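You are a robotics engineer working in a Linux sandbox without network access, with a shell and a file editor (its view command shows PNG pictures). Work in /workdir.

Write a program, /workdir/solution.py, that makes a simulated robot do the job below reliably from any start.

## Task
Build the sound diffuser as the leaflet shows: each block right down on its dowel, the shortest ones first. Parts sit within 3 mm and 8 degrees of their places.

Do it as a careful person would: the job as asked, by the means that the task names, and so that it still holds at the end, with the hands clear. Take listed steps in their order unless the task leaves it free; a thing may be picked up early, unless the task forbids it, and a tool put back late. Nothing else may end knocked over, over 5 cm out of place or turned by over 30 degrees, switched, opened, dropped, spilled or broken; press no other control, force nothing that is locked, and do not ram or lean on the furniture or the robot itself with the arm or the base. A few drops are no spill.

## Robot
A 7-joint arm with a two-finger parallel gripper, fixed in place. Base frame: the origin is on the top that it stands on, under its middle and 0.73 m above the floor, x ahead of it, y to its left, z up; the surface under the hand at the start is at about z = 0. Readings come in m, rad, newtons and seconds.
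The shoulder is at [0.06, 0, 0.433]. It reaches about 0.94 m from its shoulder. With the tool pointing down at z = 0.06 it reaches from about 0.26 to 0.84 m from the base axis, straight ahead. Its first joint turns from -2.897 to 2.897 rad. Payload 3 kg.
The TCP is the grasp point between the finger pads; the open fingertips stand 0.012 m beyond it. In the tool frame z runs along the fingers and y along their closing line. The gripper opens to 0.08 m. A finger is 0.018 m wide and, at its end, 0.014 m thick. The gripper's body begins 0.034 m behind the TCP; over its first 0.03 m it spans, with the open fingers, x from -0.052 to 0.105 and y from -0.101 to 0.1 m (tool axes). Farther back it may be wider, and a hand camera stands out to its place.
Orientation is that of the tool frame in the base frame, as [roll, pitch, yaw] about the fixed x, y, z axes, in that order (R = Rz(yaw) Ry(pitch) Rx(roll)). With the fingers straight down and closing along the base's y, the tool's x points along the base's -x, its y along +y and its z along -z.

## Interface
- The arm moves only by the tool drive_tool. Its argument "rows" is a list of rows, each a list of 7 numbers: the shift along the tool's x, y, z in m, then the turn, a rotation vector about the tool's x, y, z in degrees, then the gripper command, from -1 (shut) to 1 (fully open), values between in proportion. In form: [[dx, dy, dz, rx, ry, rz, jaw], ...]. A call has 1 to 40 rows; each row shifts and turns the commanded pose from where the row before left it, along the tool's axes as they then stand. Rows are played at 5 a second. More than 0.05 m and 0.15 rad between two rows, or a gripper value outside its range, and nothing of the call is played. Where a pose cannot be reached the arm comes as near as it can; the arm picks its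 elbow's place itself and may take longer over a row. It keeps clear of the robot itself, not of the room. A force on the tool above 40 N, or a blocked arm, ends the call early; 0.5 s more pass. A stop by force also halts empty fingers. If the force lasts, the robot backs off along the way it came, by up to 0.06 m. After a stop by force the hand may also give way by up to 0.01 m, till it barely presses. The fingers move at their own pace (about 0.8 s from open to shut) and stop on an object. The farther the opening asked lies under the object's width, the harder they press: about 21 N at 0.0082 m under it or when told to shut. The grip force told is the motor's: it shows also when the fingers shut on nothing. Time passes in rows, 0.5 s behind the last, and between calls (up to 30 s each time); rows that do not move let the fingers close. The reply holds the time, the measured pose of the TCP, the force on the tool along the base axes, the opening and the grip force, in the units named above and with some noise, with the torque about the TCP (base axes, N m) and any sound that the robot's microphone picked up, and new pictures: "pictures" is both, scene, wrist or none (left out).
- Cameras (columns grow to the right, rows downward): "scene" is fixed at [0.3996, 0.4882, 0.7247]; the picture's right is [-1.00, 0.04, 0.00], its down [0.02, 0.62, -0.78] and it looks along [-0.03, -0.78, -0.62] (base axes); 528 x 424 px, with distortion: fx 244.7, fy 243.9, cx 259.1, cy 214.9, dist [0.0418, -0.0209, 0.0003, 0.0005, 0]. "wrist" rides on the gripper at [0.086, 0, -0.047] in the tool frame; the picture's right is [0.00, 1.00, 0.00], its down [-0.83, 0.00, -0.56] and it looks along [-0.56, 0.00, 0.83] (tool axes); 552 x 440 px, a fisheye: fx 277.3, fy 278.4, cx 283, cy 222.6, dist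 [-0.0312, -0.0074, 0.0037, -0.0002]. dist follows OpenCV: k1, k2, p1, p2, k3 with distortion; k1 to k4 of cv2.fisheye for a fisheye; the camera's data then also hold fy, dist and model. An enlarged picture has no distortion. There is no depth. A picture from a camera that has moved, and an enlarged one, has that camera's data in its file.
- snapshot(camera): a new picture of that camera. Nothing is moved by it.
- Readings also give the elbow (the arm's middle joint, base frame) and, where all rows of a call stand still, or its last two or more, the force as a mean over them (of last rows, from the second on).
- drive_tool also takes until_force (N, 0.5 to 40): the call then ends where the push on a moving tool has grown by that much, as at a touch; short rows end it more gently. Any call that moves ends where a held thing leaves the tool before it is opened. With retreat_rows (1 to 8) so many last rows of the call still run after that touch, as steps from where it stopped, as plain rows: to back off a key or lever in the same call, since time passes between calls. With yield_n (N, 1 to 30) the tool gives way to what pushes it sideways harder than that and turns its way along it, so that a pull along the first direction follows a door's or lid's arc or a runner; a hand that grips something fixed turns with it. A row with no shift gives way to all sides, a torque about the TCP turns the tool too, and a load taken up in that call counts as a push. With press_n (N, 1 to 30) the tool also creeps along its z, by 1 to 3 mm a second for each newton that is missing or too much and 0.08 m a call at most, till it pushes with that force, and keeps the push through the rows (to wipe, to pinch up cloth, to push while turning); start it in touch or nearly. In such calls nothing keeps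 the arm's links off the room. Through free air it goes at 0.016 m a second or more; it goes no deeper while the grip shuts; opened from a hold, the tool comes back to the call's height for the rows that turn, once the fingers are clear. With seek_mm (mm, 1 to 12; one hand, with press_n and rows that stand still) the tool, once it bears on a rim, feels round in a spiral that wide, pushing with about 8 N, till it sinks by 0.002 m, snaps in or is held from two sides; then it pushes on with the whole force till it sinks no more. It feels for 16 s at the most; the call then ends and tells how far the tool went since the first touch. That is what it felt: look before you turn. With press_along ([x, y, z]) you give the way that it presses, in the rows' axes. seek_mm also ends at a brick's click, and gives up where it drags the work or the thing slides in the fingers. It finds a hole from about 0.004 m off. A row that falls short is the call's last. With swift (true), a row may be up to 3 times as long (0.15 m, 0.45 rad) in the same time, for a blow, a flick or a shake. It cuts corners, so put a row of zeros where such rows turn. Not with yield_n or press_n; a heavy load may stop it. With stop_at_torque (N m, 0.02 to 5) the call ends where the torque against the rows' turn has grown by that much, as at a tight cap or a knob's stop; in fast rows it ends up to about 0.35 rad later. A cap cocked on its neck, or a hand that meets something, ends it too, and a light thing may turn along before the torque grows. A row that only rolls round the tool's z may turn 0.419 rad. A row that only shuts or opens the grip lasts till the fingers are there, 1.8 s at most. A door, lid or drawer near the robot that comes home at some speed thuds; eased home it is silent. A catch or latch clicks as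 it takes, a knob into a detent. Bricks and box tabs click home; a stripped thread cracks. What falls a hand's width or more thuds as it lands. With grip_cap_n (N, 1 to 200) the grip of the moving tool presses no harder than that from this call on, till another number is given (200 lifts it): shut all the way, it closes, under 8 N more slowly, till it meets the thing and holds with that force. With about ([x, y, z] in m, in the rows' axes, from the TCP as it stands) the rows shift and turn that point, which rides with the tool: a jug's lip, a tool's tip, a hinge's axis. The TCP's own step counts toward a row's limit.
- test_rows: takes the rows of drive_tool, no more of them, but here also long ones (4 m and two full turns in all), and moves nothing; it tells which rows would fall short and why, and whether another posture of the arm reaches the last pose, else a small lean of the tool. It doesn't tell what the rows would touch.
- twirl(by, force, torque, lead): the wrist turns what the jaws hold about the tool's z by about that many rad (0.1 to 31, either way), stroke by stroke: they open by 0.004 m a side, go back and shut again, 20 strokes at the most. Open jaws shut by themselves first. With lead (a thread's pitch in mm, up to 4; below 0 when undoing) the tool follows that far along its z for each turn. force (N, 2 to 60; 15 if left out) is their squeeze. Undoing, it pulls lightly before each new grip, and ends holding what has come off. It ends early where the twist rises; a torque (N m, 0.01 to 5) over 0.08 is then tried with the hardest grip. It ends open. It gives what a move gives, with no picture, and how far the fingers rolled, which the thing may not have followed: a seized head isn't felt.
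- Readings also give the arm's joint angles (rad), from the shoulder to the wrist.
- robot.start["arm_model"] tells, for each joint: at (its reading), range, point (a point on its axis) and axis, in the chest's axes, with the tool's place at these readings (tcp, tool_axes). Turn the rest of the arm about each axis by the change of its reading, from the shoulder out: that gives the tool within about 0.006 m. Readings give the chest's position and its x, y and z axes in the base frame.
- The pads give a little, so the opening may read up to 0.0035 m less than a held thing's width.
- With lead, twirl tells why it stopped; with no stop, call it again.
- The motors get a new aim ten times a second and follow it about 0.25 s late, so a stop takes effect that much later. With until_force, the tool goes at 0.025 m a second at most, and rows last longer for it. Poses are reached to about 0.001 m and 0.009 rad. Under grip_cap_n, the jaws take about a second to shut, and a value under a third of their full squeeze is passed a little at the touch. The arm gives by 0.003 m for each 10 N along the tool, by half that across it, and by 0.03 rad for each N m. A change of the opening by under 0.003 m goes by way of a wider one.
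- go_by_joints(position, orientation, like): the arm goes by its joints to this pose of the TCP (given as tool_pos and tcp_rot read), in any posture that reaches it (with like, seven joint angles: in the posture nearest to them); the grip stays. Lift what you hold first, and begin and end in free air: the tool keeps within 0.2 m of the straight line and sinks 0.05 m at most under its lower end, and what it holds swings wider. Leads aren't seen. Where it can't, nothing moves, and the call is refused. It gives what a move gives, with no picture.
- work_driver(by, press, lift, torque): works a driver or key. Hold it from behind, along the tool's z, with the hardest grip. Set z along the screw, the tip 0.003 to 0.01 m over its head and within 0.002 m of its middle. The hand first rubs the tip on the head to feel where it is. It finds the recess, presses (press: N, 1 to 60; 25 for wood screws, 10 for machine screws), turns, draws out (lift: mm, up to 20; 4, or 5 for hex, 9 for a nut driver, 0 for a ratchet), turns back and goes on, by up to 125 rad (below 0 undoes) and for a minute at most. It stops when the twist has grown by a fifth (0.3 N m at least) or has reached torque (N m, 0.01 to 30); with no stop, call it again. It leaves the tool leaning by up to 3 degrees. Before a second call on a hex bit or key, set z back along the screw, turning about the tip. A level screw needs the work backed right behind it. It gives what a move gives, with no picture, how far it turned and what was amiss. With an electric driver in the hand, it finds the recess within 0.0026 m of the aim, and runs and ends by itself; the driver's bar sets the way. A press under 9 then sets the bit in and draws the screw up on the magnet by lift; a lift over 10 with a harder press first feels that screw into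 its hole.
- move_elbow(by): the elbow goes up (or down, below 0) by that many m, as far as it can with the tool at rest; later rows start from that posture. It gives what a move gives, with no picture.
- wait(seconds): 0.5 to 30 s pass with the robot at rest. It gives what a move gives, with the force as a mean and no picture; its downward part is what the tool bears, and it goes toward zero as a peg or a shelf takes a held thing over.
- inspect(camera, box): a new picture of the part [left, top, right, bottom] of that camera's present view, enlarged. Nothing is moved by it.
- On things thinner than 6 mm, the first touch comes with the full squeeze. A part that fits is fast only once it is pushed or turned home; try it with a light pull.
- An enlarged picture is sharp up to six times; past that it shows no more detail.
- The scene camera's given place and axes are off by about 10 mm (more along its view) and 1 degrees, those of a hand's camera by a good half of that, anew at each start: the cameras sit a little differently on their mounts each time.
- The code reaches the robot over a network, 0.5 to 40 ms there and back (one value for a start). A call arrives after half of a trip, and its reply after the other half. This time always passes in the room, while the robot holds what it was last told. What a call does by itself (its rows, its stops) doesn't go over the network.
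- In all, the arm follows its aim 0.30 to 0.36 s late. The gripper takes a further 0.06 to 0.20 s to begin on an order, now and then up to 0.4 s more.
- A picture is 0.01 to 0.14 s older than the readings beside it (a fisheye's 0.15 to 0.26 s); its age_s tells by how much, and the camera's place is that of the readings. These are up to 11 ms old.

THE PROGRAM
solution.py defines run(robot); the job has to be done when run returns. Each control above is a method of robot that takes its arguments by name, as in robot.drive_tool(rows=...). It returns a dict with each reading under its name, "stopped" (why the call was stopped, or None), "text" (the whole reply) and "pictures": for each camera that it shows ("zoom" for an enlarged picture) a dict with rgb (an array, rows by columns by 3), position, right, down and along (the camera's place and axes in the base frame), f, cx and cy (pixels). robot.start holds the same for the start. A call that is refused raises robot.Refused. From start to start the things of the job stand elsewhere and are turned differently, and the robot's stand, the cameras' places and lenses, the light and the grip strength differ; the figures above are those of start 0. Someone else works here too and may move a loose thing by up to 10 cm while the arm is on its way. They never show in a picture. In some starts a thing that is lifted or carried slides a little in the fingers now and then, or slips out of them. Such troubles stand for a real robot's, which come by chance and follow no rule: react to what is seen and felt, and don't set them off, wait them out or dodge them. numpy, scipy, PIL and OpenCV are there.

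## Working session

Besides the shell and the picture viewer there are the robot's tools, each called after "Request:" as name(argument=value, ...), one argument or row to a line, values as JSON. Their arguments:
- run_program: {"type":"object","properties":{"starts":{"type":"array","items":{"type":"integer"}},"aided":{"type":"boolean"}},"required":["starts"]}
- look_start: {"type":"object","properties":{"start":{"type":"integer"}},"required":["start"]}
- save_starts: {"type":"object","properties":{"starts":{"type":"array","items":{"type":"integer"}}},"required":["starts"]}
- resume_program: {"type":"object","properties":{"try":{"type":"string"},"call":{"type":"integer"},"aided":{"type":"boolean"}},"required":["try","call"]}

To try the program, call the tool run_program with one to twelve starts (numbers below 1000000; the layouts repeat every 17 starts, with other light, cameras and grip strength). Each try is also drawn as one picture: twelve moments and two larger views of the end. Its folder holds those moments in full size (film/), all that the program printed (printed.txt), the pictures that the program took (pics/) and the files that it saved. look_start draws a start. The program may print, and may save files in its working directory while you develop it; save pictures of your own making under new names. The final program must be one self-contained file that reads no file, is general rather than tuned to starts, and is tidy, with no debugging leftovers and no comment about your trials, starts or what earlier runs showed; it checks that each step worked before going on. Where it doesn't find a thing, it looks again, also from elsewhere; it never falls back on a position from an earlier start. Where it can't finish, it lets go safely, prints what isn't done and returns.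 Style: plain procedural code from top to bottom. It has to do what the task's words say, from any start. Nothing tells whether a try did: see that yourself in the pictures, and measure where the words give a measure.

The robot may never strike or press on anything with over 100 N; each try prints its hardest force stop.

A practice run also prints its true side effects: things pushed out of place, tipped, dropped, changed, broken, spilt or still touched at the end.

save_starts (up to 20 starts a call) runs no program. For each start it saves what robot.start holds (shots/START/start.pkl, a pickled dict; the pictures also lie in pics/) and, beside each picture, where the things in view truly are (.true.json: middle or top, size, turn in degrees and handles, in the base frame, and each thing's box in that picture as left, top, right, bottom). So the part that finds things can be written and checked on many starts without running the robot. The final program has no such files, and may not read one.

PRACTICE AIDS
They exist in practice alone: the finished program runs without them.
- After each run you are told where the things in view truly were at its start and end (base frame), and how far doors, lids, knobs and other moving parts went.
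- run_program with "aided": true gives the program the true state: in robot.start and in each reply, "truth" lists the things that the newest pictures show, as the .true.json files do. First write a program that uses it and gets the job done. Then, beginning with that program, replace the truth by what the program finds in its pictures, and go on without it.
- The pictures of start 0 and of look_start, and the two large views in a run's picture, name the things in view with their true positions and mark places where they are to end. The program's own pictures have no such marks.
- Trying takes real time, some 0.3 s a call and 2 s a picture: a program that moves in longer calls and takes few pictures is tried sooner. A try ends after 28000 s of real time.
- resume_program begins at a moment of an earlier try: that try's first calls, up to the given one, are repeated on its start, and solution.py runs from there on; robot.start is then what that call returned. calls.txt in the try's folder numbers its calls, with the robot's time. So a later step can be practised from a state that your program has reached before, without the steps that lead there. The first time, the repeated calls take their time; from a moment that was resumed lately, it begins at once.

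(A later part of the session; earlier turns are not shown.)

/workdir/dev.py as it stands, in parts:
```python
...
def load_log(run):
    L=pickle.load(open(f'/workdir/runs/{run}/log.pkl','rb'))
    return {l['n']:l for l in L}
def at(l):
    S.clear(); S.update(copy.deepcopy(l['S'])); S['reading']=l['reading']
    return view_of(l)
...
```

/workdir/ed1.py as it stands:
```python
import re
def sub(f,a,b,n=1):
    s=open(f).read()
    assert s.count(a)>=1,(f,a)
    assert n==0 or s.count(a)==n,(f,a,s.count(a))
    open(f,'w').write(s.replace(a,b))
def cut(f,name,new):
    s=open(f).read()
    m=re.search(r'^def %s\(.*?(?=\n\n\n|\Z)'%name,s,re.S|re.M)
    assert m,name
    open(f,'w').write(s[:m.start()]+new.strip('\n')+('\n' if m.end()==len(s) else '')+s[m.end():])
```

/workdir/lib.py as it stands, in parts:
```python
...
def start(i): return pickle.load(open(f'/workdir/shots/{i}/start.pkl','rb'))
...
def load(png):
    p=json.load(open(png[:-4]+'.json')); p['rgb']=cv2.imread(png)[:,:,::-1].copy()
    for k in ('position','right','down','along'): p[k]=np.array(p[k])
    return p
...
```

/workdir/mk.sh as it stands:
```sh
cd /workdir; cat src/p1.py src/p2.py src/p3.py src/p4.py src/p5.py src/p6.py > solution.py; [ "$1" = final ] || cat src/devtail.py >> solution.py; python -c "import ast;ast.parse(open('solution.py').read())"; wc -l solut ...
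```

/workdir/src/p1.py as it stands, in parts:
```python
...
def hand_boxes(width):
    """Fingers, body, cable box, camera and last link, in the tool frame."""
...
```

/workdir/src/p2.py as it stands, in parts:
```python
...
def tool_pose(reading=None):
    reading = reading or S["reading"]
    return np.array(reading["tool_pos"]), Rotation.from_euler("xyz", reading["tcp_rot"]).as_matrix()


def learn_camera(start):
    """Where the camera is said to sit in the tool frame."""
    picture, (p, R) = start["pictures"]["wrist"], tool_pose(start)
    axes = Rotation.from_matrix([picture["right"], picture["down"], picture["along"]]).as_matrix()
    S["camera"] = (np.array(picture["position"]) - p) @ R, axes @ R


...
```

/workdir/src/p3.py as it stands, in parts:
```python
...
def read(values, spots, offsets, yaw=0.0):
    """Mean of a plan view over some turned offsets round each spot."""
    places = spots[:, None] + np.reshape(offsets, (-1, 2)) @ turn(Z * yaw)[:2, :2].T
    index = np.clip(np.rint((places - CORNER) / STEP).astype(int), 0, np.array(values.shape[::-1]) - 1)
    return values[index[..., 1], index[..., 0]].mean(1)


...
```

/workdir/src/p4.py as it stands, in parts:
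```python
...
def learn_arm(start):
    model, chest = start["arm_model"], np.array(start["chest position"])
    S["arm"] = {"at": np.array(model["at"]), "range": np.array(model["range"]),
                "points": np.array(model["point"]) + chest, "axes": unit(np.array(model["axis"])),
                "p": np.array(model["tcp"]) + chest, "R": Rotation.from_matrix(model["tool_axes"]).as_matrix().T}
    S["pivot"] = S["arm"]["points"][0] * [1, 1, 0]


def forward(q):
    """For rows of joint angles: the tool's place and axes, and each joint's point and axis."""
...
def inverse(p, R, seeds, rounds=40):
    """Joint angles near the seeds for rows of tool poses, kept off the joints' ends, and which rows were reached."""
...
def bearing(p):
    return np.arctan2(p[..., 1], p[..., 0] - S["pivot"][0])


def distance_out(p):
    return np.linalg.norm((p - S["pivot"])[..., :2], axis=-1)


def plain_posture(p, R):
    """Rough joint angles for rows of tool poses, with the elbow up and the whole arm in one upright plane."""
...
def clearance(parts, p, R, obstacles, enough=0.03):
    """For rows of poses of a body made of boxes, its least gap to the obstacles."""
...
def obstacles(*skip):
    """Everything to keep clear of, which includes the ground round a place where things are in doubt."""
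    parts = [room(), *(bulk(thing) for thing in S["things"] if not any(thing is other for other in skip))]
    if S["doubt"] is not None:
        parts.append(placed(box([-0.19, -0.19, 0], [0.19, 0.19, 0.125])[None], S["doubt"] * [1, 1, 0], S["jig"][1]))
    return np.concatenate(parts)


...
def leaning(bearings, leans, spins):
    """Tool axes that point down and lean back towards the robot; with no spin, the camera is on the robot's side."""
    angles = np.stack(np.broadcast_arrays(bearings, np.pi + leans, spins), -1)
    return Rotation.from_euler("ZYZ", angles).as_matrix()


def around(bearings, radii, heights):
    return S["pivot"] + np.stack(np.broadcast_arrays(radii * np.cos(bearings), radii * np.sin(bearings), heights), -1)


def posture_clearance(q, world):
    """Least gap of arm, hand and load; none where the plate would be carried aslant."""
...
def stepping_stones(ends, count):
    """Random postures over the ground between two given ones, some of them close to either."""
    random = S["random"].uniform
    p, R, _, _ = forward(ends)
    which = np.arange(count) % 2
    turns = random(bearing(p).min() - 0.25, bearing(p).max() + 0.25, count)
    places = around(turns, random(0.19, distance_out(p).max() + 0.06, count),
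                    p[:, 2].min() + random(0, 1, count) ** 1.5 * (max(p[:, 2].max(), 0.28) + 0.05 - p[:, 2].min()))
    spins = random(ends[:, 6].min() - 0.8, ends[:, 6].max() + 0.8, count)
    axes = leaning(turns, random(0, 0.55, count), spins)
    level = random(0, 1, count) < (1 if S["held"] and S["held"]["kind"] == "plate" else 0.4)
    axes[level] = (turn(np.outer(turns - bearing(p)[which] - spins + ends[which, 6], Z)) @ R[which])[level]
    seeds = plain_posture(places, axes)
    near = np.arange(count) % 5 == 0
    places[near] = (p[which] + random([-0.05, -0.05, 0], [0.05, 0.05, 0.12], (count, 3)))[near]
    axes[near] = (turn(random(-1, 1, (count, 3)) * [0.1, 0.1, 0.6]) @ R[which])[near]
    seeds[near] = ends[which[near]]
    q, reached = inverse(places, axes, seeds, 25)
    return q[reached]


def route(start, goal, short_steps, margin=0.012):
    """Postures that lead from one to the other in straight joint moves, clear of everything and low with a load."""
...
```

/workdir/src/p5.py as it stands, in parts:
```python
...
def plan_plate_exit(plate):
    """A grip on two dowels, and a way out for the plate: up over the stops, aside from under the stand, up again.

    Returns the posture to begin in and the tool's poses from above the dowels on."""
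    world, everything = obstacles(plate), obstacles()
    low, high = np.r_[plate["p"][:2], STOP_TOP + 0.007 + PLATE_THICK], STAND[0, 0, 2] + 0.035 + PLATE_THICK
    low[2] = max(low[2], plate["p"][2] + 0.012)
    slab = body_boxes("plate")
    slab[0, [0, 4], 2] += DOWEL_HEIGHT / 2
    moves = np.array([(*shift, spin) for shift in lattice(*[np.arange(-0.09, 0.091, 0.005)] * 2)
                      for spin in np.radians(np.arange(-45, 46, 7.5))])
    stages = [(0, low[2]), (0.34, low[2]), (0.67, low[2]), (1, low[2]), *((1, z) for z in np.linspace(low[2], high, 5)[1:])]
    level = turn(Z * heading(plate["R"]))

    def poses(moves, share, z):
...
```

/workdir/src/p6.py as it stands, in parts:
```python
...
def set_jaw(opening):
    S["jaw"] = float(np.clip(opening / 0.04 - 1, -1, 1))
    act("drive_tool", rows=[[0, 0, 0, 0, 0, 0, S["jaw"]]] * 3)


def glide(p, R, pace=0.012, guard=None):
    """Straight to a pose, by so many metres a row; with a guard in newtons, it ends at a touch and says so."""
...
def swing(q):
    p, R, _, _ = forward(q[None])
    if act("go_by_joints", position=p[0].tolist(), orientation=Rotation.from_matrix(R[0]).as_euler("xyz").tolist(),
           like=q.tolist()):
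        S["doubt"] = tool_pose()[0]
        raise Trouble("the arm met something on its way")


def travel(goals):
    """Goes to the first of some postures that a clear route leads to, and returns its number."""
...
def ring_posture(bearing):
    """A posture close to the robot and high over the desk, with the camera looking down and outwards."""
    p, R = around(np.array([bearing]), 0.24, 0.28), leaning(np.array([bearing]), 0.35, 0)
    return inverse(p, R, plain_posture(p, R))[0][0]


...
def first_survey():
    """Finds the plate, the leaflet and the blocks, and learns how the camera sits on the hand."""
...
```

```bash
cd /workdir && cat dev.py && cat ds.py && cat t33.py && ls runs | tail -12 && ls runs/018_start1 && du -sh runs
```

```text
import pickle,sys,time
src=''.join(open(f'/workdir/src/{n}.py').read() for n in PARTS)
exec(compile(src,'sol','exec'))
np.set_printoptions(precision=2,suppress=True,linewidth=200)
U_=np.array([1,1,0])/2**.5;N_=np.array([1,-1,0])/2**.5
def save(n,im): cv2.imwrite(n,np.ascontiguousarray(np.clip(im,0,255).astype(np.uint8)[...,::-1]) if im.ndim==3 else np.clip(im,0,255).astype(np.uint8))
def grid(ims,n):
    ims=list(ims)
    while len(ims)%n: ims.append(ims[0]*0)
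    return np.vstack([np.hstack(ims[i:i+n]) for i in range(0,len(ims),n)])
STARTS=(1,2,3,4,7,8,10,13,15,22,23,26)
def survey_data(s):
    d=pickle.load(open(f'/workdir/runs/010_start{s}/survey.pkl','rb'))
    views=[make_view(x['pictures']['wrist'],x) for x in d[1:10]]
    tr={}
    for x in d:
        for t in x['truth']: tr[(t['name'],tuple(t['centre']))]=t
    return views,list(tr.values())
def from_truth(tr):
    out=[]
    for t in tr:
        if 'block' in t['name']: out.append(dict(kind=t['name'].split()[0],p=np.array([*t['centre'][:2],t['foot_top_z'][0]+t['size'][2]/2]),R=turn(Z*np.radians(t['yaw']))))
    return out
def draw(view,things,k=2):
    im=cv2.resize(np.clip(view['rgb'],0,255).astype(np.uint8),None,fx=k,fy=k,interpolation=cv2.INTER_CUBIC)
    for t in things:
        f=match_edges(view,t,things,2)
        if len(f)==0: continue
        for uv,m,w in zip(project(view,f[:,:3]),f[:,6],f[:,7]):
            cv2.circle(im,tuple(np.round(((uv+.5)*k-.5)*8).astype(int)),8,(0,255,0) if abs(m)<.8 and w>.1 else (255,0,255),-1,cv2.LINE_AA,3)
    return im
def yaw(R): return np.degrees(np.arctan2(R[1,0],R[0,0]))
import copy
def load_log(run):
    L=pickle.load(open(f'/workdir/runs/{run}/log.pkl','rb'))
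    return {l['n']:l for l in L}
def at(l):
    S.clear(); S.update(copy.deepcopy(l['S'])); S['reading']=l['reading']
    return view_of(l)
def view_of(l):
    pic=dict(l['pic']); pic['rgb']=cv2.imdecode(pic['rgb'],1)
    return make_view(pic,l['reading'])
def topmap(extra=(),k=700):
    im=np.full((int(1.5*k),int(1.3*k),3),255,np.uint8)
    f=lambda p:np.int32((np.stack([p[...,0]+0.45,0.75-p[...,1]],-1))*k)
    for s in desk_spots(): cv2.circle(im,tuple(f(s)),1,(150,220,150),-1)
    C=np.stack(np.meshgrid(*[[-1,1]]*3),-1).reshape(-1,3)
    for b in [*obstacles(),*extra]:
        if b[4].max()<1: cv2.polylines(im,[cv2.convexHull(f(b[0]+(C*b[4])@b[1:4]))],True,(0,0,0),1)
    return im,f
# labelled views: for every snapshot the best known true state
PARTS=['p1','p2','p3','p4','p5','p6']
exec(open('dev.py').read())
import sys
for run in sys.argv[1:]:
    L=load_log(run); ns=sorted(L)
    txt=open(f'runs/{run}/printed.txt').read()
    truths=[(n,t) for n in ns for t in L[n]['truth'] or []]
    last=None; out=[]; dead=False
    good=lambda s:len(s['things'])==17 and s['surveyed'] and s['doubt'] is None and not any('hole unseen' in t for t in s['things'])
    picks=[int(l.split()[0][1:]) for l in txt.split('\n') if ' PICK ' in l or ' SEAT ' in l]
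    seats=[int(l.split()[0][1:]) for l in txt.split('\n') if ' SEAT ' in l]
    for n in ns:
        s=L[n]['S']
        if not s['surveyed']: continue
        if good(s) and (n<max(seats,default=0)+40 or last is None): last=copy.deepcopy(s)
        if last is None: continue
        w=copy.deepcopy(last)
        if w['held'] and not s['held']: continue
        for b in w['things']:
            if 'in hand' in b or b['kind']=='leaflet': continue
            c=[t for m,t in truths if abs(m-n)<150 and b['kind'] in t['name']]
            if c:
                t=min(c,key=lambda t:np.linalg.norm(np.array(t['centre'])-b['p'])); d=np.linalg.norm(np.array(t['centre'])[:2]-b['p'][:2])
                if 0.0013<d<0.009: b['p']=np.r_[t['centre'][:2],b['p'][2]]; b['R']=turn(Z*np.radians((t['yaw']-yaw(b['R'])+45)%90-45))@b['R']
        ok=all(min(np.linalg.norm(np.array(t['centre'])-b['p']) for b in w['things'])<0.006 for t in L[n]['truth'] if 'block' in t['name'])
        out.append(dict(n=n,pic=L[n]['pic'],reading=L[n]['reading'],S=w,ok=ok,stock=not good(s) ,truth=L[n]['truth'],pick=any(0<n-m and not any(m<k<n for k in ns) for m in picks if m not in seats)))
    pickle.dump(out[:190],open(f'runs/{run}/ds.pkl','wb')); print(run,len(out),sum(o['ok'] for o in out),sum(o['pick'] for o in out),len(out[-1]['S']['built']))
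import numpy as np
np.set_printoptions(precision=2,suppress=True,linewidth=200)
x=np.concatenate([np.load('f1.npy'),np.load('f2.npy')])
s,n,nv,kind,built,dist,d,seen,ag,sh,pts=x.T
for name,m in (('1 view loose',(nv==1)&(built==0)),('3 loose',(nv==3)&(built==0)),('built',built==1)):
    print(name)
    for lab,k in (('there',d==0),('off<3cm',(d>0)&(d<.03)),('gone',d>=.03)):
        k=k&m
        if k.any(): print('  ',lab,k.sum(),'agrees',np.percentile(ag[k&(seen>=15)],[0,1,5,50,95,100]),'share',np.percentile(sh[k&(pts>=6)],[0,1,5,50,95,100]),'unseen %.2f'%((seen<15)&(pts<6))[k].mean())
print(x[(d==0)&(((sh<.5)&(pts>=6))|((ag<.3)&(seen>=25)))][:25])
014_start8
015_start8
016_start8
017_start8
018_start0
018_start1
018_start10
018_start2
018_start3
018_start4
018_start7
018_start8
calls.txt
ds.pkl
film.png
log.pkl
printed.txt
solution.py
306M	runs
```

View /workdir/start0/pics/000_scene.png

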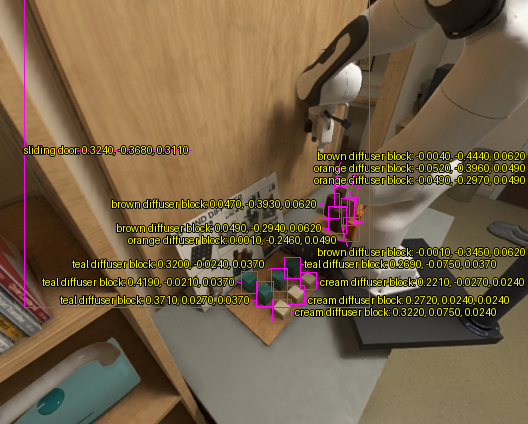

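```bash
cd /workdir && grep -c REFUSED runs/018_start*/printed.txt; grep -n -B6 -A12 REFUSED runs/018_start4/printed.txt | cut -c1-260 | head -70
```

```text
runs/018_start0/printed.txt:0
runs/018_start1/printed.txt:1
runs/018_start10/printed.txt:1
runs/018_start2/printed.txt:1
runs/018_start3/printed.txt:9
runs/018_start4/printed.txt:31
runs/018_start7/printed.txt:0
runs/018_start8/printed.txt:3
28-  let go #106 t=204 bottom 18.8
29-#110 t=208 PICK cream [0.22, -0.027, 0.024] head -3 lean 0 w 54/74 rise 0.06 cost 7.0 [-1.   0.4  0.4  2.9 -2.4  0.2 -1.3]
30-  hole {1: [1.05]} up 1.00
31-  before grip err [-0.5  0.5  0. ] yaw 0.6 tilt 0/0.0 agrees 0.79
32-  in hand [-1.56 -0.27 14.3 ] w 0.0526
33-#118 t=224 SEAT (2, 1)
34:#119 REFUSED go_by_joints it found no way there; nothing moved
35-  route 5
36-  #122 posture off by 0.23 [ 0.3   0.31 -0.28  3.01 -0.54 -0.16 -1.05] [ 0.36  0.33 -0.4   2.98 -0.76 -0.18 -0.87]
37-  #124 posture off by 0.19 [ 0.85  0.39 -0.01  2.86 -0.01 -0.11 -0.72] [ 0.87  0.39 -0.07  2.85 -0.19 -0.1  -0.58]
38-  held [-1.09  0.05 13.67] agrees 0.78 err [ 0.2 -0.1  0.5] yaw -0.5 tilt 0/0.4
39-  plate [304.32 247.01] -44.86 agrees 0.74 of 146 err [0.3 0.  1. ] yaw 0.1 tilt 0/0.0
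40-  #130 drive_tool z=0.0475 w=0.0526 F=[0.3, -0.1, 1.1]: stopped in row 20: touch 
41-  let go #130 t=246 bottom 18.8
42-#134 t=250 PICK teal [0.418, -0.021, 0.036] head 133 lean 0 w 38/58 rise 0.05 cost 0.0 [-0.1  0.4 -0.   2.8 -0.  -0.   0.8]
43-  hole {1: [0.97]} up 1.00
44-  before grip err [-0.5 -0.1 -0.5] yaw 0.1 tilt 0/0.0 agrees 0.79
45-  in hand [-0.75  0.36 20.3 ] w 0.0377
46-#142 t=268 SEAT (0, 1)
--
161-  hole {1: [1.05]} up 1.00
162-  before grip err [-0.2 -0.1  0. ] yaw 0.3 tilt 0/0.0 agrees 0.78
163-  in hand [ 0.42  0.04 39.5 ] w 0.0375
164-#409 t=753 SEAT (3, 3)
165-  route 4
166-  #411 posture off by 0.15 [-1.9   0.03 -0.    2.81 -0.    0.66 -0.25] [-1.75  0.04 -0.15  2.8   0.01  0.67 -0.26]
167:#413 REFUSED go_by_joints it found no way there; nothing moved
168-  route 4
169-  #414 posture off by 0.22 [-0.83 -0.02  0.13  2.97 -0.5   0.54  0.47] [-1.05 -0.02  0.35  2.98 -0.48  0.53  0.45]
170:#415 REFUSED go_by_joints it found no way there; nothing moved
171-  route None
172-  route None
173-  route None
174-  route None
175-Setback: no clear route was found.
176-#416 t=795 SET DOWN [-0.148, -0.265, 0.04]
177-  held [ 0.95  0.03 38.64] agrees 0.91 err [0.4 0.4 1. ] yaw 0.0 tilt 0/0.7
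178-  #422 drive_tool z=0.0797 w=0.0375 F=[1.1, 0.8, -1.2]: stopped in row 14: touch 
179-  let go #422 t=806 bottom 1.1
180-#424 t=810 PICK orange [-0.148, -0.264, 0.04] head 45 lean 0 w 38/58 rise 0.05 cost 0.0 [-2.2  0.3 -0.   2.9 -0.  -0.   0.1]
181-  hole {1: [1.16]} up 1.00
182-  before grip err [-0.7 -0.2  0. ] yaw -0.2 tilt 0/0.0 agrees 0.91
183-  in hand [-0.56 -2.54 33.4 ] w 0.0376
184-#432 t=822 SEAT (3, 3)
185:#434 REFUSED go_by_joints it found no way there; nothing moved
186-  route 5
187:#437 REFUSED go_by_joints it found no way there; nothing moved
188-  route 4
189:#439 REFUSED go_by_joints it found no way there; nothing moved
190-  route 7
191-  #442 posture off by 0.22 [-0.4  -0.03  0.    2.98 -0.    0.34 -0.13] [-0.61 -0.02  0.22  2.98  0.03  0.34 -0.15]
192:#444 REFUSED go_by_joints it found no way there; nothing moved
193:#446 REFUSED go_by_joints it found no way there; nothing moved
194-  route 9
195-  held [ 0.18 -0.   32.99] agrees 0.90 err [ 0.  -0.1  0.9] yaw 0.4 tilt 0/0.5
196-  plate [301.93 244.09] -43.59 agrees 0.88 of 90 err [-0.1  0.1  1. ] yaw 0.4 tilt 0/0.0
197-  #461 drive_tool z=0.1044 w=0.0376 F=[0.0, -0.2, -0.6]: stopped in row 8: touch 
198-  held [ 0.17 -0.   32.97] agrees 0.88 err [ 0.2 -0.2  0.2] yaw -0.0 tilt 0/0.0
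199-  plate [302.19 244.09] -43.72 agrees 0.96 of 57 err [0.2 0.1 1. ] yaw 0.3 tilt 0/0.0
200-  #467 drive_tool z=0.0916 w=0.0376 F=[-1.0, -0.4, 0.2]: stopped in row 20: touch 
201-  let go #467 t=887 bottom 18.6
202-#471 t=892 PICK brown [-0.003, -0.445, 0.062] head -137 lean 0 w 38/58 rise 0.05 cost 0.0 [-1.7  0.3 -0.   2.5 -0.   0.3 -2.5]
203-  route 4
204-  #473 posture off by 0.16 [ 0.59 -0.02  0.    2.93 -0.    0.23 -0.97] [ 0.74 -0.02 -0.15  2.93  0.01  0.23 -0.98]
205-  #475 posture off by 0.18 [-1.2  -0.05  0.    3.01 -0.    0.59 -2.01] [-1.02 -0.05 -0.18  3.   -0.02  0.6  -2.  ]
--
288-#676 t=1242 PICK brown [0.488, 0.161, 0.052] head 15 lean 0 w 38/58 rise 0.05 cost 0.0 [ 0.4  0.3 -0.   2.5 -0.   0.3 -3. ]
289-  hole {1: [1.05]} up 1.00
290-  before grip err [-0.5 -0.2 -0.5] yaw 1.2 tilt 0/0.0 agrees 0.89
291-  in hand [-1.26  0.54 45.1 ] w 0.0377
```

```bash
cd /workdir && grep -h REFUSED runs/018_start*/printed.txt | cut -d' ' -f3- | cut -c1-300 | sort | uniq -c | sort -rn | head; head -5 runs/018_start4/calls.txt | cut -c1-300; grep -n -i "refus" runs/018_start4/calls.txt | head -3 | cut -c1-400
```

```text
     46 go_by_joints it found no way there; nothing moved
1 2.5 s drive_tool
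2 4.5 s go_by_joints
3 6.3 s go_by_joints
4 7.4 s wait
5 7.4 s snapshot
```

```bash
cd /workdir && cat > src/probe.py <<'E'

import pickle
def run(robot):
    S.clear()
    S.update(robot=robot, reading=robot.start, jaw=1.0, held=None, things=[], pattern={}, built={}, mount=np.zeros(6),
             random=np.random.default_rng(int(abs(robot.start['tool_pos'][0])*1e4)), doubt=None, surveyed=False, calibrated=False, setbacks=0)
    learn_arm(robot.start); learn_camera(robot.start)
    first_survey()
    set_jaw(0.038)
    world=obstacles(); out=[]
    rnd=S['random'].uniform
    try:
      for b in (-0.3,-0.8,-1.3):
        home=ring_posture(b); travel([home])
        n=0
        while n<70:
            p=around(np.array([b+rnd(-.3,.3)]),rnd(0.17,0.29),rnd(0.1,0.33)); R=leaning(bearing(p),rnd(0,.55),rnd(-2.6,2.6))
            q,ok=inverse(p,R,plain_posture(p,R),25)
            if not ok[0] or posture_clearance(np.linspace(home,q[0],40),world).min()<0.012: continue
            n+=1
            here,axes=tool_pose(); spin=Rotation.from_matrix(axes.T@R[0]).as_rotvec()
            t=robot.test_rows(rows=[[*((p[0]-here)@axes).tolist(),*np.degrees(spin).tolist(),S['jaw']]])
            try: swing(q[0]); res=1; got=S['reading']['joint angles']
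            except Refusal: res=0; got=None
            back=1
            if res:
                try: swing(home)
                except Refusal:
                    back=0; glide(*[x[0] for x in forward(home[None])[:2]],0.02)
            out.append(dict(home=home,q=q[0],res=res,got=got,back=back,text=t['text'],keys={k:v for k,v in t.items() if k not in('text','pictures')}))
    finally:
        pickle.dump((out,{k:v for k,v in S.items() if k not in('robot',)}),open('probe.pkl','wb'))
        print(len(out),sum(o['res'] for o in out))
E
cat src/p[1-6].py src/probe.py > solution.py
```

```text
(no output)
```

Request:
run_program(
  starts=[1,2],
  aided=true,
)

```text
start 1: the program ran to its end; ended at 1183 s after 656 calls; force stops 0; side effects: none; picture: runs/019_start1/film.png
truly, at the start (base frame, m): cream diffuser block middle [0.322, 0.075, 0.024], turned -132.0 degrees; cream diffuser block middle [0.272, 0.024, 0.024], turned -136.0 degrees; cream diffuser block middle [0.221, -0.027, 0.024], turned -138.0 degrees; teal diffuser block middle [0.371, 0.027, 0.037], turned -139.0 degrees; teal diffuser block middle [0.32, -0.024, 0.037], turned -130.0 degrees; teal diffuser block middle [0.269, -0.075, 0.037], turned -133.0 degrees; teal diffuser block middle [0.419, -0.021, 0.037], turned -137.0 degrees; orange diffuser block middle [0.001, -0.246, 0.049], turned -140.0 degrees; orange diffuser block middle [-0.052, -0.396, 0.049], turned -137.0 degrees; brown diffuser block middle [-0.001, -0.345, 0.062], turned -134.0 degrees; brown diffuser block middle [0.05, -0.294, 0.062], turned -137.0 degrees; brown diffuser block middle [0.0, -0.461, 0.062], turned -28.0 degrees; brown diffuser block middle [0.047, -0.393, 0.062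], turned -137.0 degrees; diffuser leaflet middle [0.46, -0.118, 0.148], turned -135.0 degrees; sliding door middle [0.325, -0.368, 0.311], slid to 0.97 (shut 0.0, open 0.97); diffuser back plate middle [0.159, -0.185, 0.026], turned -135.0 degrees
truly, at the end (base frame, m): cream diffuser block middle [0.322, 0.075, 0.024], turned -132.0 degrees; cream diffuser block middle [0.272, 0.024, 0.024], turned -136.0 degrees; cream diffuser block middle [0.221, -0.027, 0.024], turned -138.0 degrees; teal diffuser block middle [0.371, 0.027, 0.037], turned -139.0 degrees; teal diffuser block middle [0.32, -0.024, 0.037], turned -130.0 degrees; teal diffuser block middle [0.269, -0.075, 0.037], turned -133.0 degrees; teal diffuser block middle [0.419, -0.021, 0.037], turned -137.0 degrees; orange diffuser block middle [-0.119, -0.366, 0.049], turned 59.0 degrees; orange diffuser block middle [-0.049, -0.297, 0.049], turned -132.0 degrees; orange diffuser block middle [0.001, -0.246, 0.049], turned -140.0 degrees; orange diffuser block middle [-0.052, -0.396, 0.049], turned -137.0 degrees; brown diffuser block middle [-0.001, -0.345, 0.062], turned -134.0 degrees; brown diffuser block middle [0.05, -0.294, 0.062], turned -137.0 degrees; brown diffuser block middle [0.0, -0.461, 0.062], turned -28.0 degrees; brown diffuser block middle [0.047, -0.393, 0.062], turned -137.0 degrees; sliding door middle [0.325, -0.368, 0.311], slid to 0.97 (shut 0.0, open 0.97)
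truly, parts that move: sliding door slides from 0 (shut) to 970 (open) mm: 970 at the start, 970 to 970 on the way, 970 at the end
210 194

start 2: the program ran to its end; ended at 1251 s after 666 calls; force stops 0; side effects: none; picture: runs/019_start2/film.png
truly, at the start (base frame, m): cream diffuser block middle [0.322, 0.075, 0.024], turned -132.0 degrees; cream diffuser block middle [0.272, 0.024, 0.024], turned -136.0 degrees; cream diffuser block middle [0.221, -0.027, 0.024], turned -138.0 degrees; teal diffuser block middle [0.398, 0.043, 0.037], turned 138.0 degrees; teal diffuser block middle [0.32, -0.024, 0.037], turned -130.0 degrees; teal diffuser block middle [0.269, -0.075, 0.037], turned -133.0 degrees; teal diffuser block middle [0.445, 0.006, 0.037], turned -112.0 degrees; orange diffuser block middle [-0.1, -0.348, 0.049], turned -138.0 degrees; orange diffuser block middle [-0.049, -0.297, 0.049], turned -132.0 degrees; orange diffuser block middle [0.001, -0.246, 0.049], turned -140.0 degrees; orange diffuser block middle [-0.052, -0.396, 0.049], turned -137.0 degrees; brown diffuser block middle [-0.001, -0.345, 0.062], turned -134.0 degrees; brown diffuser block middle [0.05, -0.294, 0.062], turned -137.0 degrees; brown diffuser block middle [-0.021, -0.451, 0.062], turned -171.0 degrees; brown diffuser block middle [0.047, -0.393, 0.062], turned -137.0 degrees; sliding door middle [0.325, -0.368, 0.311], slid to 0.97 (shut 0.0, open 0.97)
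truly, at the end (base frame, m): cream diffuser block middle [0.322, 0.075, 0.024], turned -132.0 degrees; cream diffuser block middle [0.272, 0.024, 0.024], turned -136.0 degrees; cream diffuser block middle [0.221, -0.027, 0.024], turned -138.0 degrees; teal diffuser block middle [0.398, 0.043, 0.037], turned 138.0 degrees; teal diffuser block middle [0.381, -0.047, 0.037], turned -127.0 degrees; teal diffuser block middle [0.269, -0.075, 0.037], turned -133.0 degrees; teal diffuser block middle [0.445, 0.006, 0.037], turned -112.0 degrees; orange diffuser block middle [-0.1, -0.348, 0.049], turned -138.0 degrees; orange diffuser block middle [-0.049, -0.297, 0.049], turned -132.0 degrees; orange diffuser block middle [0.001, -0.246, 0.049], turned -140.0 degrees; orange diffuser block middle [-0.052, -0.396, 0.049], turned -137.0 degrees; brown diffuser block middle [-0.001, -0.345, 0.062], turned -134.0 degrees; brown diffuser block middle [0.05, -0.294, 0.062], turned -137.0 degrees; brown diffuser block middle [-0.021, -0.451, 0.062], turned -171.0 degrees; brown diffuser block middle [0.047, -0.393, 0.062], turned -137.0 degrees; sliding door middle [0.325, -0.368, 0.311], slid to 0.97 (shut 0.0, open 0.97)
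truly, parts that move: sliding door slides from 0 (shut) to 970 (open) mm: 970 at the start, 970 to 970 on the way, 970 at the end
210 204
```

```bash
cd /workdir && cat > t34.py <<'E'
PARTS=['p1','p2','p3','p4','p5','p6']
exec(open('dev.py').read())
import collections
rows=[]
for s in (1,2):
    out,S0=pickle.load(open(f'runs/019_start{s}/probe.pkl','rb')); S.clear(); S.update(S0)
    if s==1: print(out[0]['text'],out[0]['keys']); print(S['arm']['range'].T); print(S['arm']['points'],S['arm']['axes'],S['arm']['at'])
    print(collections.Counter((o['res'],o['back'],o['text'][:60]) for o in out).most_common(8))
    for o in out:
        if not o['res'] or not o['back']:
            p,R,_,_=forward(o['q'][None]); c=clearance(hand_boxes(0.038),p,R,STAND[1:],0.1)[0]
            print(s,o['res'],o['back'],o['q'],'r %.3f z %.3f c %.3f'%(distance_out(p)[0],p[0,2],c),o['text'][:150].replace('\n',' '))
E
python t34.py
```

```text
every row is in reach {'stopped': None, 'every row is in reach': '', 'truth': [{'name': 'cream diffuser block', 'centre': [0.322, 0.075, 0.024], 'size': [0.038, 0.038, 0.03], 'yaw': -132.0, 'tilt': 0, 'foot_top_z': [0.009, 0.039]}, {'name': 'cream diffuser block', 'centre': [0.272, 0.024, 0.024], 'size': [0.038, 0.038, 0.03], 'yaw': -136.0, 'tilt': 0, 'foot_top_z': [0.009, 0.039]}, {'name': 'cream diffuser block', 'centre': [0.221, -0.027, 0.024], 'size': [0.038, 0.038, 0.03], 'yaw': -138.0, 'tilt': 0, 'foot_top_z': [0.009, 0.039]}, {'name': 'teal diffuser block', 'centre': [0.371, 0.027, 0.037], 'size': [0.038, 0.038, 0.055], 'yaw': -139.0, 'tilt': 0, 'foot_top_z': [0.009, 0.064]}, {'name': 'teal diffuser block', 'centre': [0.32, -0.024, 0.037], 'size': [0.038, 0.038, 0.055], 'yaw': -130.0, 'tilt': 0, 'foot_top_z': [0.009, 0.064]}, {'name': 'teal diffuser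 block', 'centre': [0.269, -0.075, 0.037], 'size': [0.038, 0.038, 0.055], 'yaw': -133.0, 'tilt': 0, 'foot_top_z': [0.009, 0.064]}, {'name': 'teal diffuser block', 'centre': [0.419, -0.021, 0.037], 'size': [0.038, 0.038, 0.055], 'yaw': -137.0, 'tilt': 0, 'foot_top_z': [0.009, 0.064]}, {'name': 'orange diffuser block', 'centre': [-0.119, -0.366, 0.049], 'size': [0.038, 0.038, 0.08], 'yaw': 59.0, 'tilt': 0, 'foot_top_z': [0.009, 0.089]}, {'name': 'orange diffuser block', 'centre': [-0.049, -0.297, 0.049], 'size': [0.038, 0.038, 0.08], 'yaw': -132.0, 'tilt': 0, 'foot_top_z': [0.009, 0.089]}, {'name': 'orange diffuser block', 'centre': [0.001, -0.246, 0.049], 'size': [0.038, 0.038, 0.08], 'yaw': -140.0, 'tilt': 0, 'foot_top_z': [0.009, 0.089]}, {'name': 'orange diffuser block', 'centre': [-0.052, -0.396, 0.049], 'size': [0.038, 0.038, 0.08], 'yaw': -137.0, 'tilt': 0, 'foot_top_z': [0.009, 0.089]}, {'name': 'brown diffuser block', 'centre': [-0.001, -0.345, 0.062], 'size': [0.038, 0.038, 0.105], 'yaw': -134.0, 'tilt': 0, 'foot_top_z': [0.009, 0.114]}, {'name': 'brown diffuser block', 'centre': [0.05, -0.294, 0.062], 'size': [0.038, 0.038, 0.105], 'yaw': -137.0, 'tilt': 0, 'foot_top_z': [0.009, 0.114]}, {'name': 'brown diffuser block', 'centre': [0.0, -0.461, 0.062], 'size': [0.038, 0.038, 0.105], 'yaw': -28.0, 'tilt': 0, 'foot_top_z': [0.009, 0.114]}, {'name': 'brown diffuser block', 'centre': [0.047, -0.393, 0.062], 'size': [0.038, 0.038, 0.105], 'yaw': -137.0, 'tilt': 0, 'foot_top_z': [0.009, 0.114]}, {'name': 'diffuser leaflet', 'centre': [0.46, -0.118, 0.148], 'size': [0.42, 0.115, 0.296], 'yaw': -135.0, 'tilt': 0, 'foot_top_z': [0.0, 0.296]}]}
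[[-2.86 -1.73 -2.86  0.1  -2.86 -0.58 -3.65]
 [ 2.86  1.73  2.86  3.04  2.86  3.12  2.08]]
[[ 0.06  0.    0.43]
 [ 0.06  0.    0.43]
 [-0.04  0.04  0.73]
 [ 0.03  0.01  0.76]
 [ 0.3  -0.11  0.5 ]
 [ 0.3  -0.11  0.5 ]
 [ 0.38 -0.14  0.39]] [[ 0.    0.    1.  ]
 [ 0.4   0.92  0.  ]
 [-0.31  0.14  0.94]
 [ 0.4   0.91  0.  ]
 [ 0.55 -0.24 -0.8 ]
 [ 0.4   0.92  0.  ]
 [-0.    0.   -1.  ]] [-0.41 -0.35 -0.    2.85 -0.    0.64 -0.41]
[((1, 1, 'every row is in reach'), 194), ((0, 1, 'every row is in reach'), 16)]
1 0 1 [ 0.47 -1.29 -1.32  3.01 -1.1   1.5  -2.91] r 0.217 z 0.253 c 0.079 every row is in reach
1 0 1 [ 1.75 -0.35 -2.62  2.97 -1.14  0.31 -3.11] r 0.197 z 0.103 c 0.057 every row is in reach
1 0 1 [ 0.37 -1.24 -1.37  3.01 -1.01  1.57  1.23] r 0.181 z 0.243 c 0.029 every row is in reach
1 0 1 [ 0.06 -1.21 -1.44  3.01 -1.34  1.27  1.27] r 0.257 z 0.229 c 0.044 every row is in reach
1 0 1 [-0.06 -1.58 -1.14  3.01 -0.98  1.77 -1.02] r 0.203 z 0.309 c 0.027 every row is in reach
1 0 1 [ 0.   -0.91 -1.25  3.01 -1.15  0.96 -1.55] r 0.276 z 0.246 c 0.073 every row is in reach
1 0 1 [ 0.15 -0.9  -1.38  3.01 -0.89  1.32  1.41] r 0.172 z 0.218 c 0.024 every row is in reach
1 0 1 [ 0.02 -1.56 -1.36  3.01 -1.06  1.84 -1.31] r 0.178 z 0.265 c 0.038 every row is in reach
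1 0 1 [ 0.42 -1.47 -1.4   3.01 -1.19  1.66 -1.12] r 0.211 z 0.250 c 0.022 every row is in reach
1 0 1 [-0.42 -1.54 -1.36  3.01 -1.16  1.73 -2.84] r 0.209 z 0.263 c 0.061 every row is in reach
1 0 1 [-1.99  0.3   0.55  3.01 -1.24  0.25 -1.67] r 0.197 z 0.113 c 0.030 every row is in reach
1 0 1 [-0.21 -1.64 -1.22  3.01 -1.04  1.84 -1.11] r 0.199 z 0.296 c 0.039 every row is in reach
1 0 1 [ 0.64 -0.19 -2.1   2.97 -0.56  0.4  -3.57] r 0.244 z 0.143 c 0.049 every row is in reach
1 0 1 [-0.08 -0.84 -1.31  3.01 -1.11  0.96  0.27] r 0.258 z 0.226 c 0.055 every row is in reach
1 0 1 [-0.2  -1.56 -1.45  3.01 -1.33  1.67 -1.25] r 0.233 z 0.245 c 0.064 every row is in reach
1 0 1 [-0.64 -0.85 -1.23  3.01 -1.05  0.97  0.85] r 0.262 z 0.240 c 0.062 every row is in reach
[((1, 1, 'every row is in reach'), 204), ((0, 1, 'every row is in reach'), 6)]
2 0 1 [ 0.09 -0.57 -1.48  3.01 -0.79  0.99 -3.4 ] r 0.177 z 0.182 c 0.019 every row is in reach
2 0 1 [-2.    0.21  1.14  3.01 -0.92  0.28  1.35] r 0.249 z 0.148 c 0.048 every row is in reach
2 0 1 [-1.87  0.18  0.59  3.01 -1.2   0.13 -0.91] r 0.239 z 0.138 c 0.016 every row is in reach
2 0 1 [-2.17  0.18  0.89  3.01 -0.75  0.28 -0.36] r 0.241 z 0.138 c 0.043 every row is in reach
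2 0 1 [-0.44 -1.34 -1.37  3.01 -1.06  1.62 -3.  ] r 0.191 z 0.249 c 0.046 every row is in reach
2 0 1 [-2.46  0.17  0.69  3.01 -1.03  0.16 -1.88] r 0.247 z 0.140 c 0.084 every row is in reach
```

```bash
cd /workdir && cat > t35.py <<'E'
PARTS=['p1','p2','p3','p4','p5','p6']
exec(open('dev.py').read())
rows=[]
for s in (1,2):
    out,S0=pickle.load(open(f'runs/019_start{s}/probe.pkl','rb')); S.clear(); S.update(S0)
    rows+=[(o['res'],abs(o['q'][2]),abs(o['q'][4]),o['q'][3],o['q'][4], np.abs(np.array(o['got'])-o['q']).max() if o['res'] else 0) for o in out]
r=np.array(rows); w=r[:,1]+r[:,2]
for lo,hi in ((0,.05),(.05,.3),(.3,.6),(.6,1),(1,1.5),(1.5,2),(2,9)):
    k=(w>=lo)&(w<hi); print(lo,hi,k.sum(),r[k,0].mean().round(2),'j5<0',r[k&(r[:,4]<0),0].mean().round(2),'off',r[k,5].max().round(2))
E
python t35.py 2>/dev/null; sed -n 202,290p runs/018_start4/printed.txt | cut -c1-200 | grep -v "posture off" | head -70
```

```text
0 0.05 249 1.0 j5<0 1.0 off 0.15
0.05 0.3 1 1.0 j5<0 nan off 0.03
0.3 0.6 10 1.0 j5<0 1.0 off 0.08
0.6 1 15 1.0 j5<0 1.0 off 0.08
1 1.5 15 1.0 j5<0 1.0 off 0.16
1.5 2 48 0.92 j5<0 0.82 off 0.09
2 9 82 0.78 j5<0 0.47 off 0.31
#471 t=892 PICK brown [-0.003, -0.445, 0.062] head -137 lean 0 w 38/58 rise 0.05 cost 0.0 [-1.7  0.3 -0.   2.5 -0.   0.3 -2.5]
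  route 4
  hole {1: [1.27]} up 1.00
  before grip err [-0.2 -0.1 -0.5] yaw -0.4 tilt 0/0.0 agrees 0.81
  in hand [ 0.15  1.91 45.6 ] w 0.0376
#482 t=916 SEAT (0, 0)
  route 7
  held [ 0.74  0.67 44.62] agrees 0.79 err [1.  0.4 0.6] yaw 0.2 tilt 1/0.7
  plate [301.81 244.53] -43.67 agrees 0.59 of 74 err [-0.2  0.5  1. ] yaw 0.3 tilt 0/0.0
  #495 drive_tool z=0.1256 w=0.0376 F=[0.2, -0.8, -0.9]: stopped in row 10: touch 
  held [ 0.63  0.61 44.49] agrees 0.67 err [0.6 0.1 1.1] yaw 0.2 tilt 0/0.6
  plate [301.43 244.15] -43.44 agrees 0.54 of 61 err [-0.6 -0.8  1. ] yaw -0.4 tilt 0/0.0
  #500 drive_tool z=0.1288 w=0.0376 F=[0.8, 2.0, 0.8]: stopped in row 5: touch 
  #504 drive_tool z=0.1209 w=0.0376 F=[0.4, 0.5, -0.9]: stopped in row 14: touch 
  #507 drive_tool z=0.1159 w=0.0376 F=[1.6, 0.1, 0.8]: stopped in row 14: touch 
  let go #507 t=961 bottom 18.9
#511 t=965 PICK brown [0.047, -0.393, 0.062] head 134 lean 0 w 38/58 rise 0.05 cost 0.0 [-1.6  0.2 -0.   2.7 -0.   0.2 -0.8]
  hole {1: [0.97]} up 1.00
  before grip err [-0.3  0.1 -0.5] yaw 0.6 tilt 0/0.0 agrees 0.80
  in hand [ 0.23  0.58 46.5 ] w 0.0376
#521 t=984 SEAT (1, 2)
  route 4
  held [ 0.67  0.25 45.52] agrees 0.80 err [-0.4 -0.8  0.5] yaw 0.4 tilt 0/0.2
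  plate [301.57 244.12] -43.35 agrees 0.77 of 77 err [0.6 0.1 1. ] yaw -0.3 tilt 0/0.0
  #531 drive_tool z=0.1297 w=0.0376 F=[0.8, -1.1, 0.0]: stopped in row 6: touch 
  held [ 0.7   0.27 45.54] agrees 0.50 err [-0.3 -0.7  1.2] yaw -0.0 tilt 0/0.2
  plate [301.36 244.25] -43.35 agrees 0.80 of 63 err [0.4 0.2 1. ] yaw -0.4 tilt 0/0.0
  #537 drive_tool z=0.1239 w=0.0376 F=[-0.4, 0.3, -0.3]: stopped in row 12: touch 
  #540 drive_tool z=0.1266 w=0.0376 F=[-1.1, 1.1, -1.0]: stopped in row 6: touch 
  #543 drive_tool z=0.1253 w=0.0376 F=[1.7, -1.2, -1.7]: stopped in row 10: touch 
  #546 drive_tool z=0.1247 w=0.0376 F=[-1.5, -0.5, -1.2]: stopped in row 7: touch 
  #549 drive_tool z=0.1202 w=0.0376 F=[1.3, 1.4, -1.1]: stopped in row 12: touch 
  held [ 0.95  0.28 45.48] agrees 0.44 err [-1.3 -0.6  0.6] yaw -0.2 tilt 0/0.1
  plate [301.2  244.49] -43.23 agrees 0.81 of 62 err [-0.8  0.5  1. ] yaw -0.2 tilt 0/0.0
  #554 drive_tool z=0.1168 w=0.0376 F=[0.4, 0.7, 0.9]: stopped in row 12: touch 
  let go #554 t=1039 bottom 18.8
#558 t=1043 PICK brown [-0.001, -0.345, 0.062] head -134 lean 0 w 38/58 rise 0.05 cost 0.0 [-1.7  0.1 -0.   2.9 -0.   0.1 -2.6]
  hole {1: [1.15]} up 1.00
  before grip err [-0.4 -0.3 -0.5] yaw 0.9 tilt 0/0.0 agrees 0.69
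  in hand [ 1.1  -1.06 45.3 ] w 0.0376
#568 t=1064 SEAT (2, 3)
  route 5
  held [ 1.76 -0.29 44.23] agrees 0.82 err [0.7 0.6 1.2] yaw 0.4 tilt 1/0.8
  plate [301.64 244.76] -43.29 agrees 0.53 of 65 err [-0.4  0.8  1. ] yaw -0.3 tilt 0/0.0
  #579 drive_tool z=0.1278 w=0.0376 F=[0.9, 0.9, -1.8]: stopped in row 7: touch 
  held [ 2.06 -0.23 44.25] agrees 0.59 err [0.9 0.5 1.4] yaw 0.2 tilt 0/0.3
  plate [301.64 244.76] -43.29 agrees 0.00 of 0 err [-0.4  0.8  1. ] yaw -0.3 tilt 0/0.0
  #584 drive_tool z=0.1158 w=0.0376 F=[0.0, 0.4, 0.6]: stopped in row 19: touch 
  let go #584 t=1096 bottom 19.0
#588 t=1100 PICK brown [0.05, -0.294, 0.062] head 133 lean 10 w 38/58 rise 0.05 cost 1.0 [-1.7  0.1  0.   2.9 -0.5  0.3 -0.4]
  hole {1: [0.98]} up 1.00
  before grip err [-0.8 -0.  -0.5] yaw -0.8 tilt 0/0.0 agrees 0.74
  in hand [-9.12  0.61 45.3 ] w 0.0375
#597 t=1121 SEAT (3, 1)
  route 4
  held [-8.57  0.14 44.49] agrees 0.73 err [-0.4 -1.1  1.2] yaw -0.2 tilt 0/0.4
  plate [302.   244.15] -43.32 agrees 0.98 of 96 err [-0.   0.1  1. ] yaw -0.3 tilt 0/0.0
  #607 drive_tool z=0.1296 w=0.0375 F=[0.2, 0.7, -0.7]: stopped in row 8: touch 
  held [-8.62  0.06 44.48] agrees 0.67 err [-0.7 -0.2  1. ] yaw -0.3 tilt 1/0.4
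  plate [301.63 244.42] -43.31 agrees 0.95 of 85 err [-0.4  0.4  1. ] yaw -0.3 tilt 0/0.0
  #613 drive_tool z=0.1300 w=0.0375 F=[-0.8, -0.5, -0.9]: stopped in row 7: touch 
  #617 drive_tool z=0.1318 w=0.0375 F=[0.4, 0.2, 1.5]: stopped in row 4: touch 
  #621 drive_tool z=0.1302 w=0.0375 F=[0.7, -0.4, -0.6]: stopped in row 7: touch 
  #625 drive_tool z=0.1320 w=0.0375 F=[0.2, -0.4, 0.7]: stopped in row 5: touch 
  #629 drive_tool z=0.1301 w=0.0375 F=[-0.2, -0.4, -0.6]: stopped in row 8: touch 
  held [-8.55 -0.07 44.44] agrees 0.70 err [-0.  -0.4  0.7] yaw -0.9 tilt 1/0.5
  plate [302.07 244.52] -43.26 agrees 0.96 of 90 err [0.1 0.5 1. ] yaw -0.3 tilt 0/0.0
  #635 drive_tool z=0.1296 w=0.0375 F=[-0.1, 0.2, -0.3]: stopped in row 7: touch 
  #639 drive_tool z=0.1295 w=0.0377 F=[-0.6, -2.9, -0.9]: stopped in row 7: touch 
  #643 drive_tool z=0.1303 w=0.0377 F=[2.4, -1.4, 0.8]: stopped in row 7: touch 
```

```bash
cd /workdir && cat > e.py <<'E'
exec(open('ed1.py').read())
sub('src/p4.py','''    q, reached = inverse(places, axes, seeds, 25)
    return q[reached]
''','''    q, reached = inverse(places, axes, seeds, 25)
    return q[reached & (np.abs(q - seeds)[:, [2, 4]].sum(1) < 0.8)]
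''')
sub('src/p4.py','''    """Random postures over the ground between two given ones, some of them close to either."""''','''    """Random postures over the ground between two given ones: plain ones, and some close to either end."""''')
sub('src/p5.py','''low[2] = max(low[2], plate["p"][2] + 0.012)''','''low[2] = max(low[2], plate["p"][2] + 0.007)''')
E
python e.py; cat > t36.py <<'E'
PARTS=['p1','p2','p3','p4','p5','p6']
exec(open('dev.py').read())
run=sys.argv[1]; L=load_log(run); ns=sorted(L); last=int(sys.argv[2])
for a,b in zip(ns,ns[1:]):
    if b>last: break
    if not L[b]['S']['surveyed']: continue
    qa,qb=np.array(L[a]['reading']['joint angles']),np.array(L[b]['reading']['joint angles'])
    if np.abs(qa-qb).max()<0.3: continue
    at(L[b]); res=[]
    for k in range(3):
        S['random']=np.random.default_rng(k); t=time.time()
        r=route(qa,qb,k==2)
        if r is None: res.append('NONE %.1fs'%(time.time()-t)); continue
        q=np.array([qa,*r]); z=forward(q)[0][:,2].max()
        res.append('%d z%.2f w%.1f %.1fs'%(len(r),z,np.abs(q[1:-1][:,[2,4]]).sum(1).max(initial=0),time.time()-t))
    if not res[0].startswith('1 '): print(a,b,S['held'] and S['held']['kind'],res)
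E
python t36.py 018_start4 680
```

```text
38 44 None ['2 z0.28 w0.0 0.3s', '3 z0.28 w0.0 0.3s', '4 z0.28 w0.2 0.1s']
44 57 plate ['2 z0.14 w1.1 0.3s', '2 z0.14 w1.1 0.3s', '4 z0.14 w0.7 0.4s']
91 96 None ['2 z0.10 w1.6 0.2s', '2 z0.10 w0.3 0.1s', '2 z0.10 w1.3 0.2s']
96 103 cream ['2 z0.10 w0.7 0.2s', '1 z0.09 w0.0 0.2s', '3 z0.10 w1.5 0.2s']
138 146 teal ['2 z0.11 w0.0 0.3s', '2 z0.11 w0.0 0.2s', '2 z0.11 w0.0 0.2s']
206 214 teal ['2 z0.13 w0.0 0.2s', '2 z0.12 w0.1 0.3s', '3 z0.13 w0.2 0.2s']
227 233 None ['3 z0.19 w0.0 0.2s', '3 z0.19 w0.0 0.2s', '5 z0.17 w0.2 0.3s']
233 246 orange ['3 z0.26 w0.5 0.9s', '4 z0.24 w0.5 1.0s', '10 z0.26 w0.3 0.4s']
282 288 None ['2 z0.31 w0.0 0.3s', '3 z0.33 w0.0 0.4s', '7 z0.33 w0.0 0.3s']
325 338 orange ['6 z0.29 w0.3 0.6s', '5 z0.25 w0.1 0.5s', '7 z0.29 w0.4 0.3s']
352 358 None ['2 z0.29 w0.0 0.2s', '3 z0.21 w0.0 0.2s', '8 z0.28 w0.5 0.3s']
358 367 orange ['4 z0.19 w0.0 0.6s', '4 z0.26 w0.4 1.4s', '7 z0.28 w1.4 0.8s']
398 405 None ['3 z0.31 w0.4 0.2s', '3 z0.16 w0.0 0.2s', '7 z0.30 w0.2 0.2s']
428 457 orange ['NONE 1.5s', 'NONE 1.2s', 'NONE 1.2s']
471 478 None ['4 z0.31 w2.6 0.3s', '5 z0.24 w0.0 0.2s', 'NONE 1.6s']
478 491 brown ['4 z0.30 w0.6 0.8s', '6 z0.27 w0.2 0.9s', '8 z0.33 w0.2 1.1s']
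511 517 None ['3 z0.31 w0.0 0.3s', '4 z0.29 w0.0 0.2s', '7 z0.29 w0.0 0.2s']
517 527 brown ['3 z0.22 w0.0 0.4s', '4 z0.22 w0.0 0.3s', '6 z0.26 w0.2 0.3s']
558 564 None ['2 z0.27 w0.0 0.2s', '2 z0.27 w0.0 0.2s', '7 z0.32 w0.1 0.2s']
564 575 brown ['6 z0.32 w0.0 0.5s', '5 z0.29 w0.0 0.4s', '7 z0.28 w0.2 0.3s']
575 582 brown ['3 z0.25 w0.1 0.4s', '3 z0.25 w0.2 0.3s', '3 z0.25 w0.3 0.6s']
588 593 None ['3 z0.27 w0.1 0.2s', '3 z0.32 w0.2 0.4s', '7 z0.32 w0.3 0.3s']
593 603 brown ['4 z0.22 w0.0 0.4s', '3 z0.22 w0.0 0.3s', '5 z0.22 w0.5 0.2s']
603 610 brown ['2 z0.22 w0.0 0.2s', '2 z0.22 w0.0 0.2s', '3 z0.22 w0.1 0.3s']
632 672 brown ['3 z0.16 w0.0 0.3s', '3 z0.16 w0.0 0.5s', '3 z0.14 w0.0 0.4s']
```

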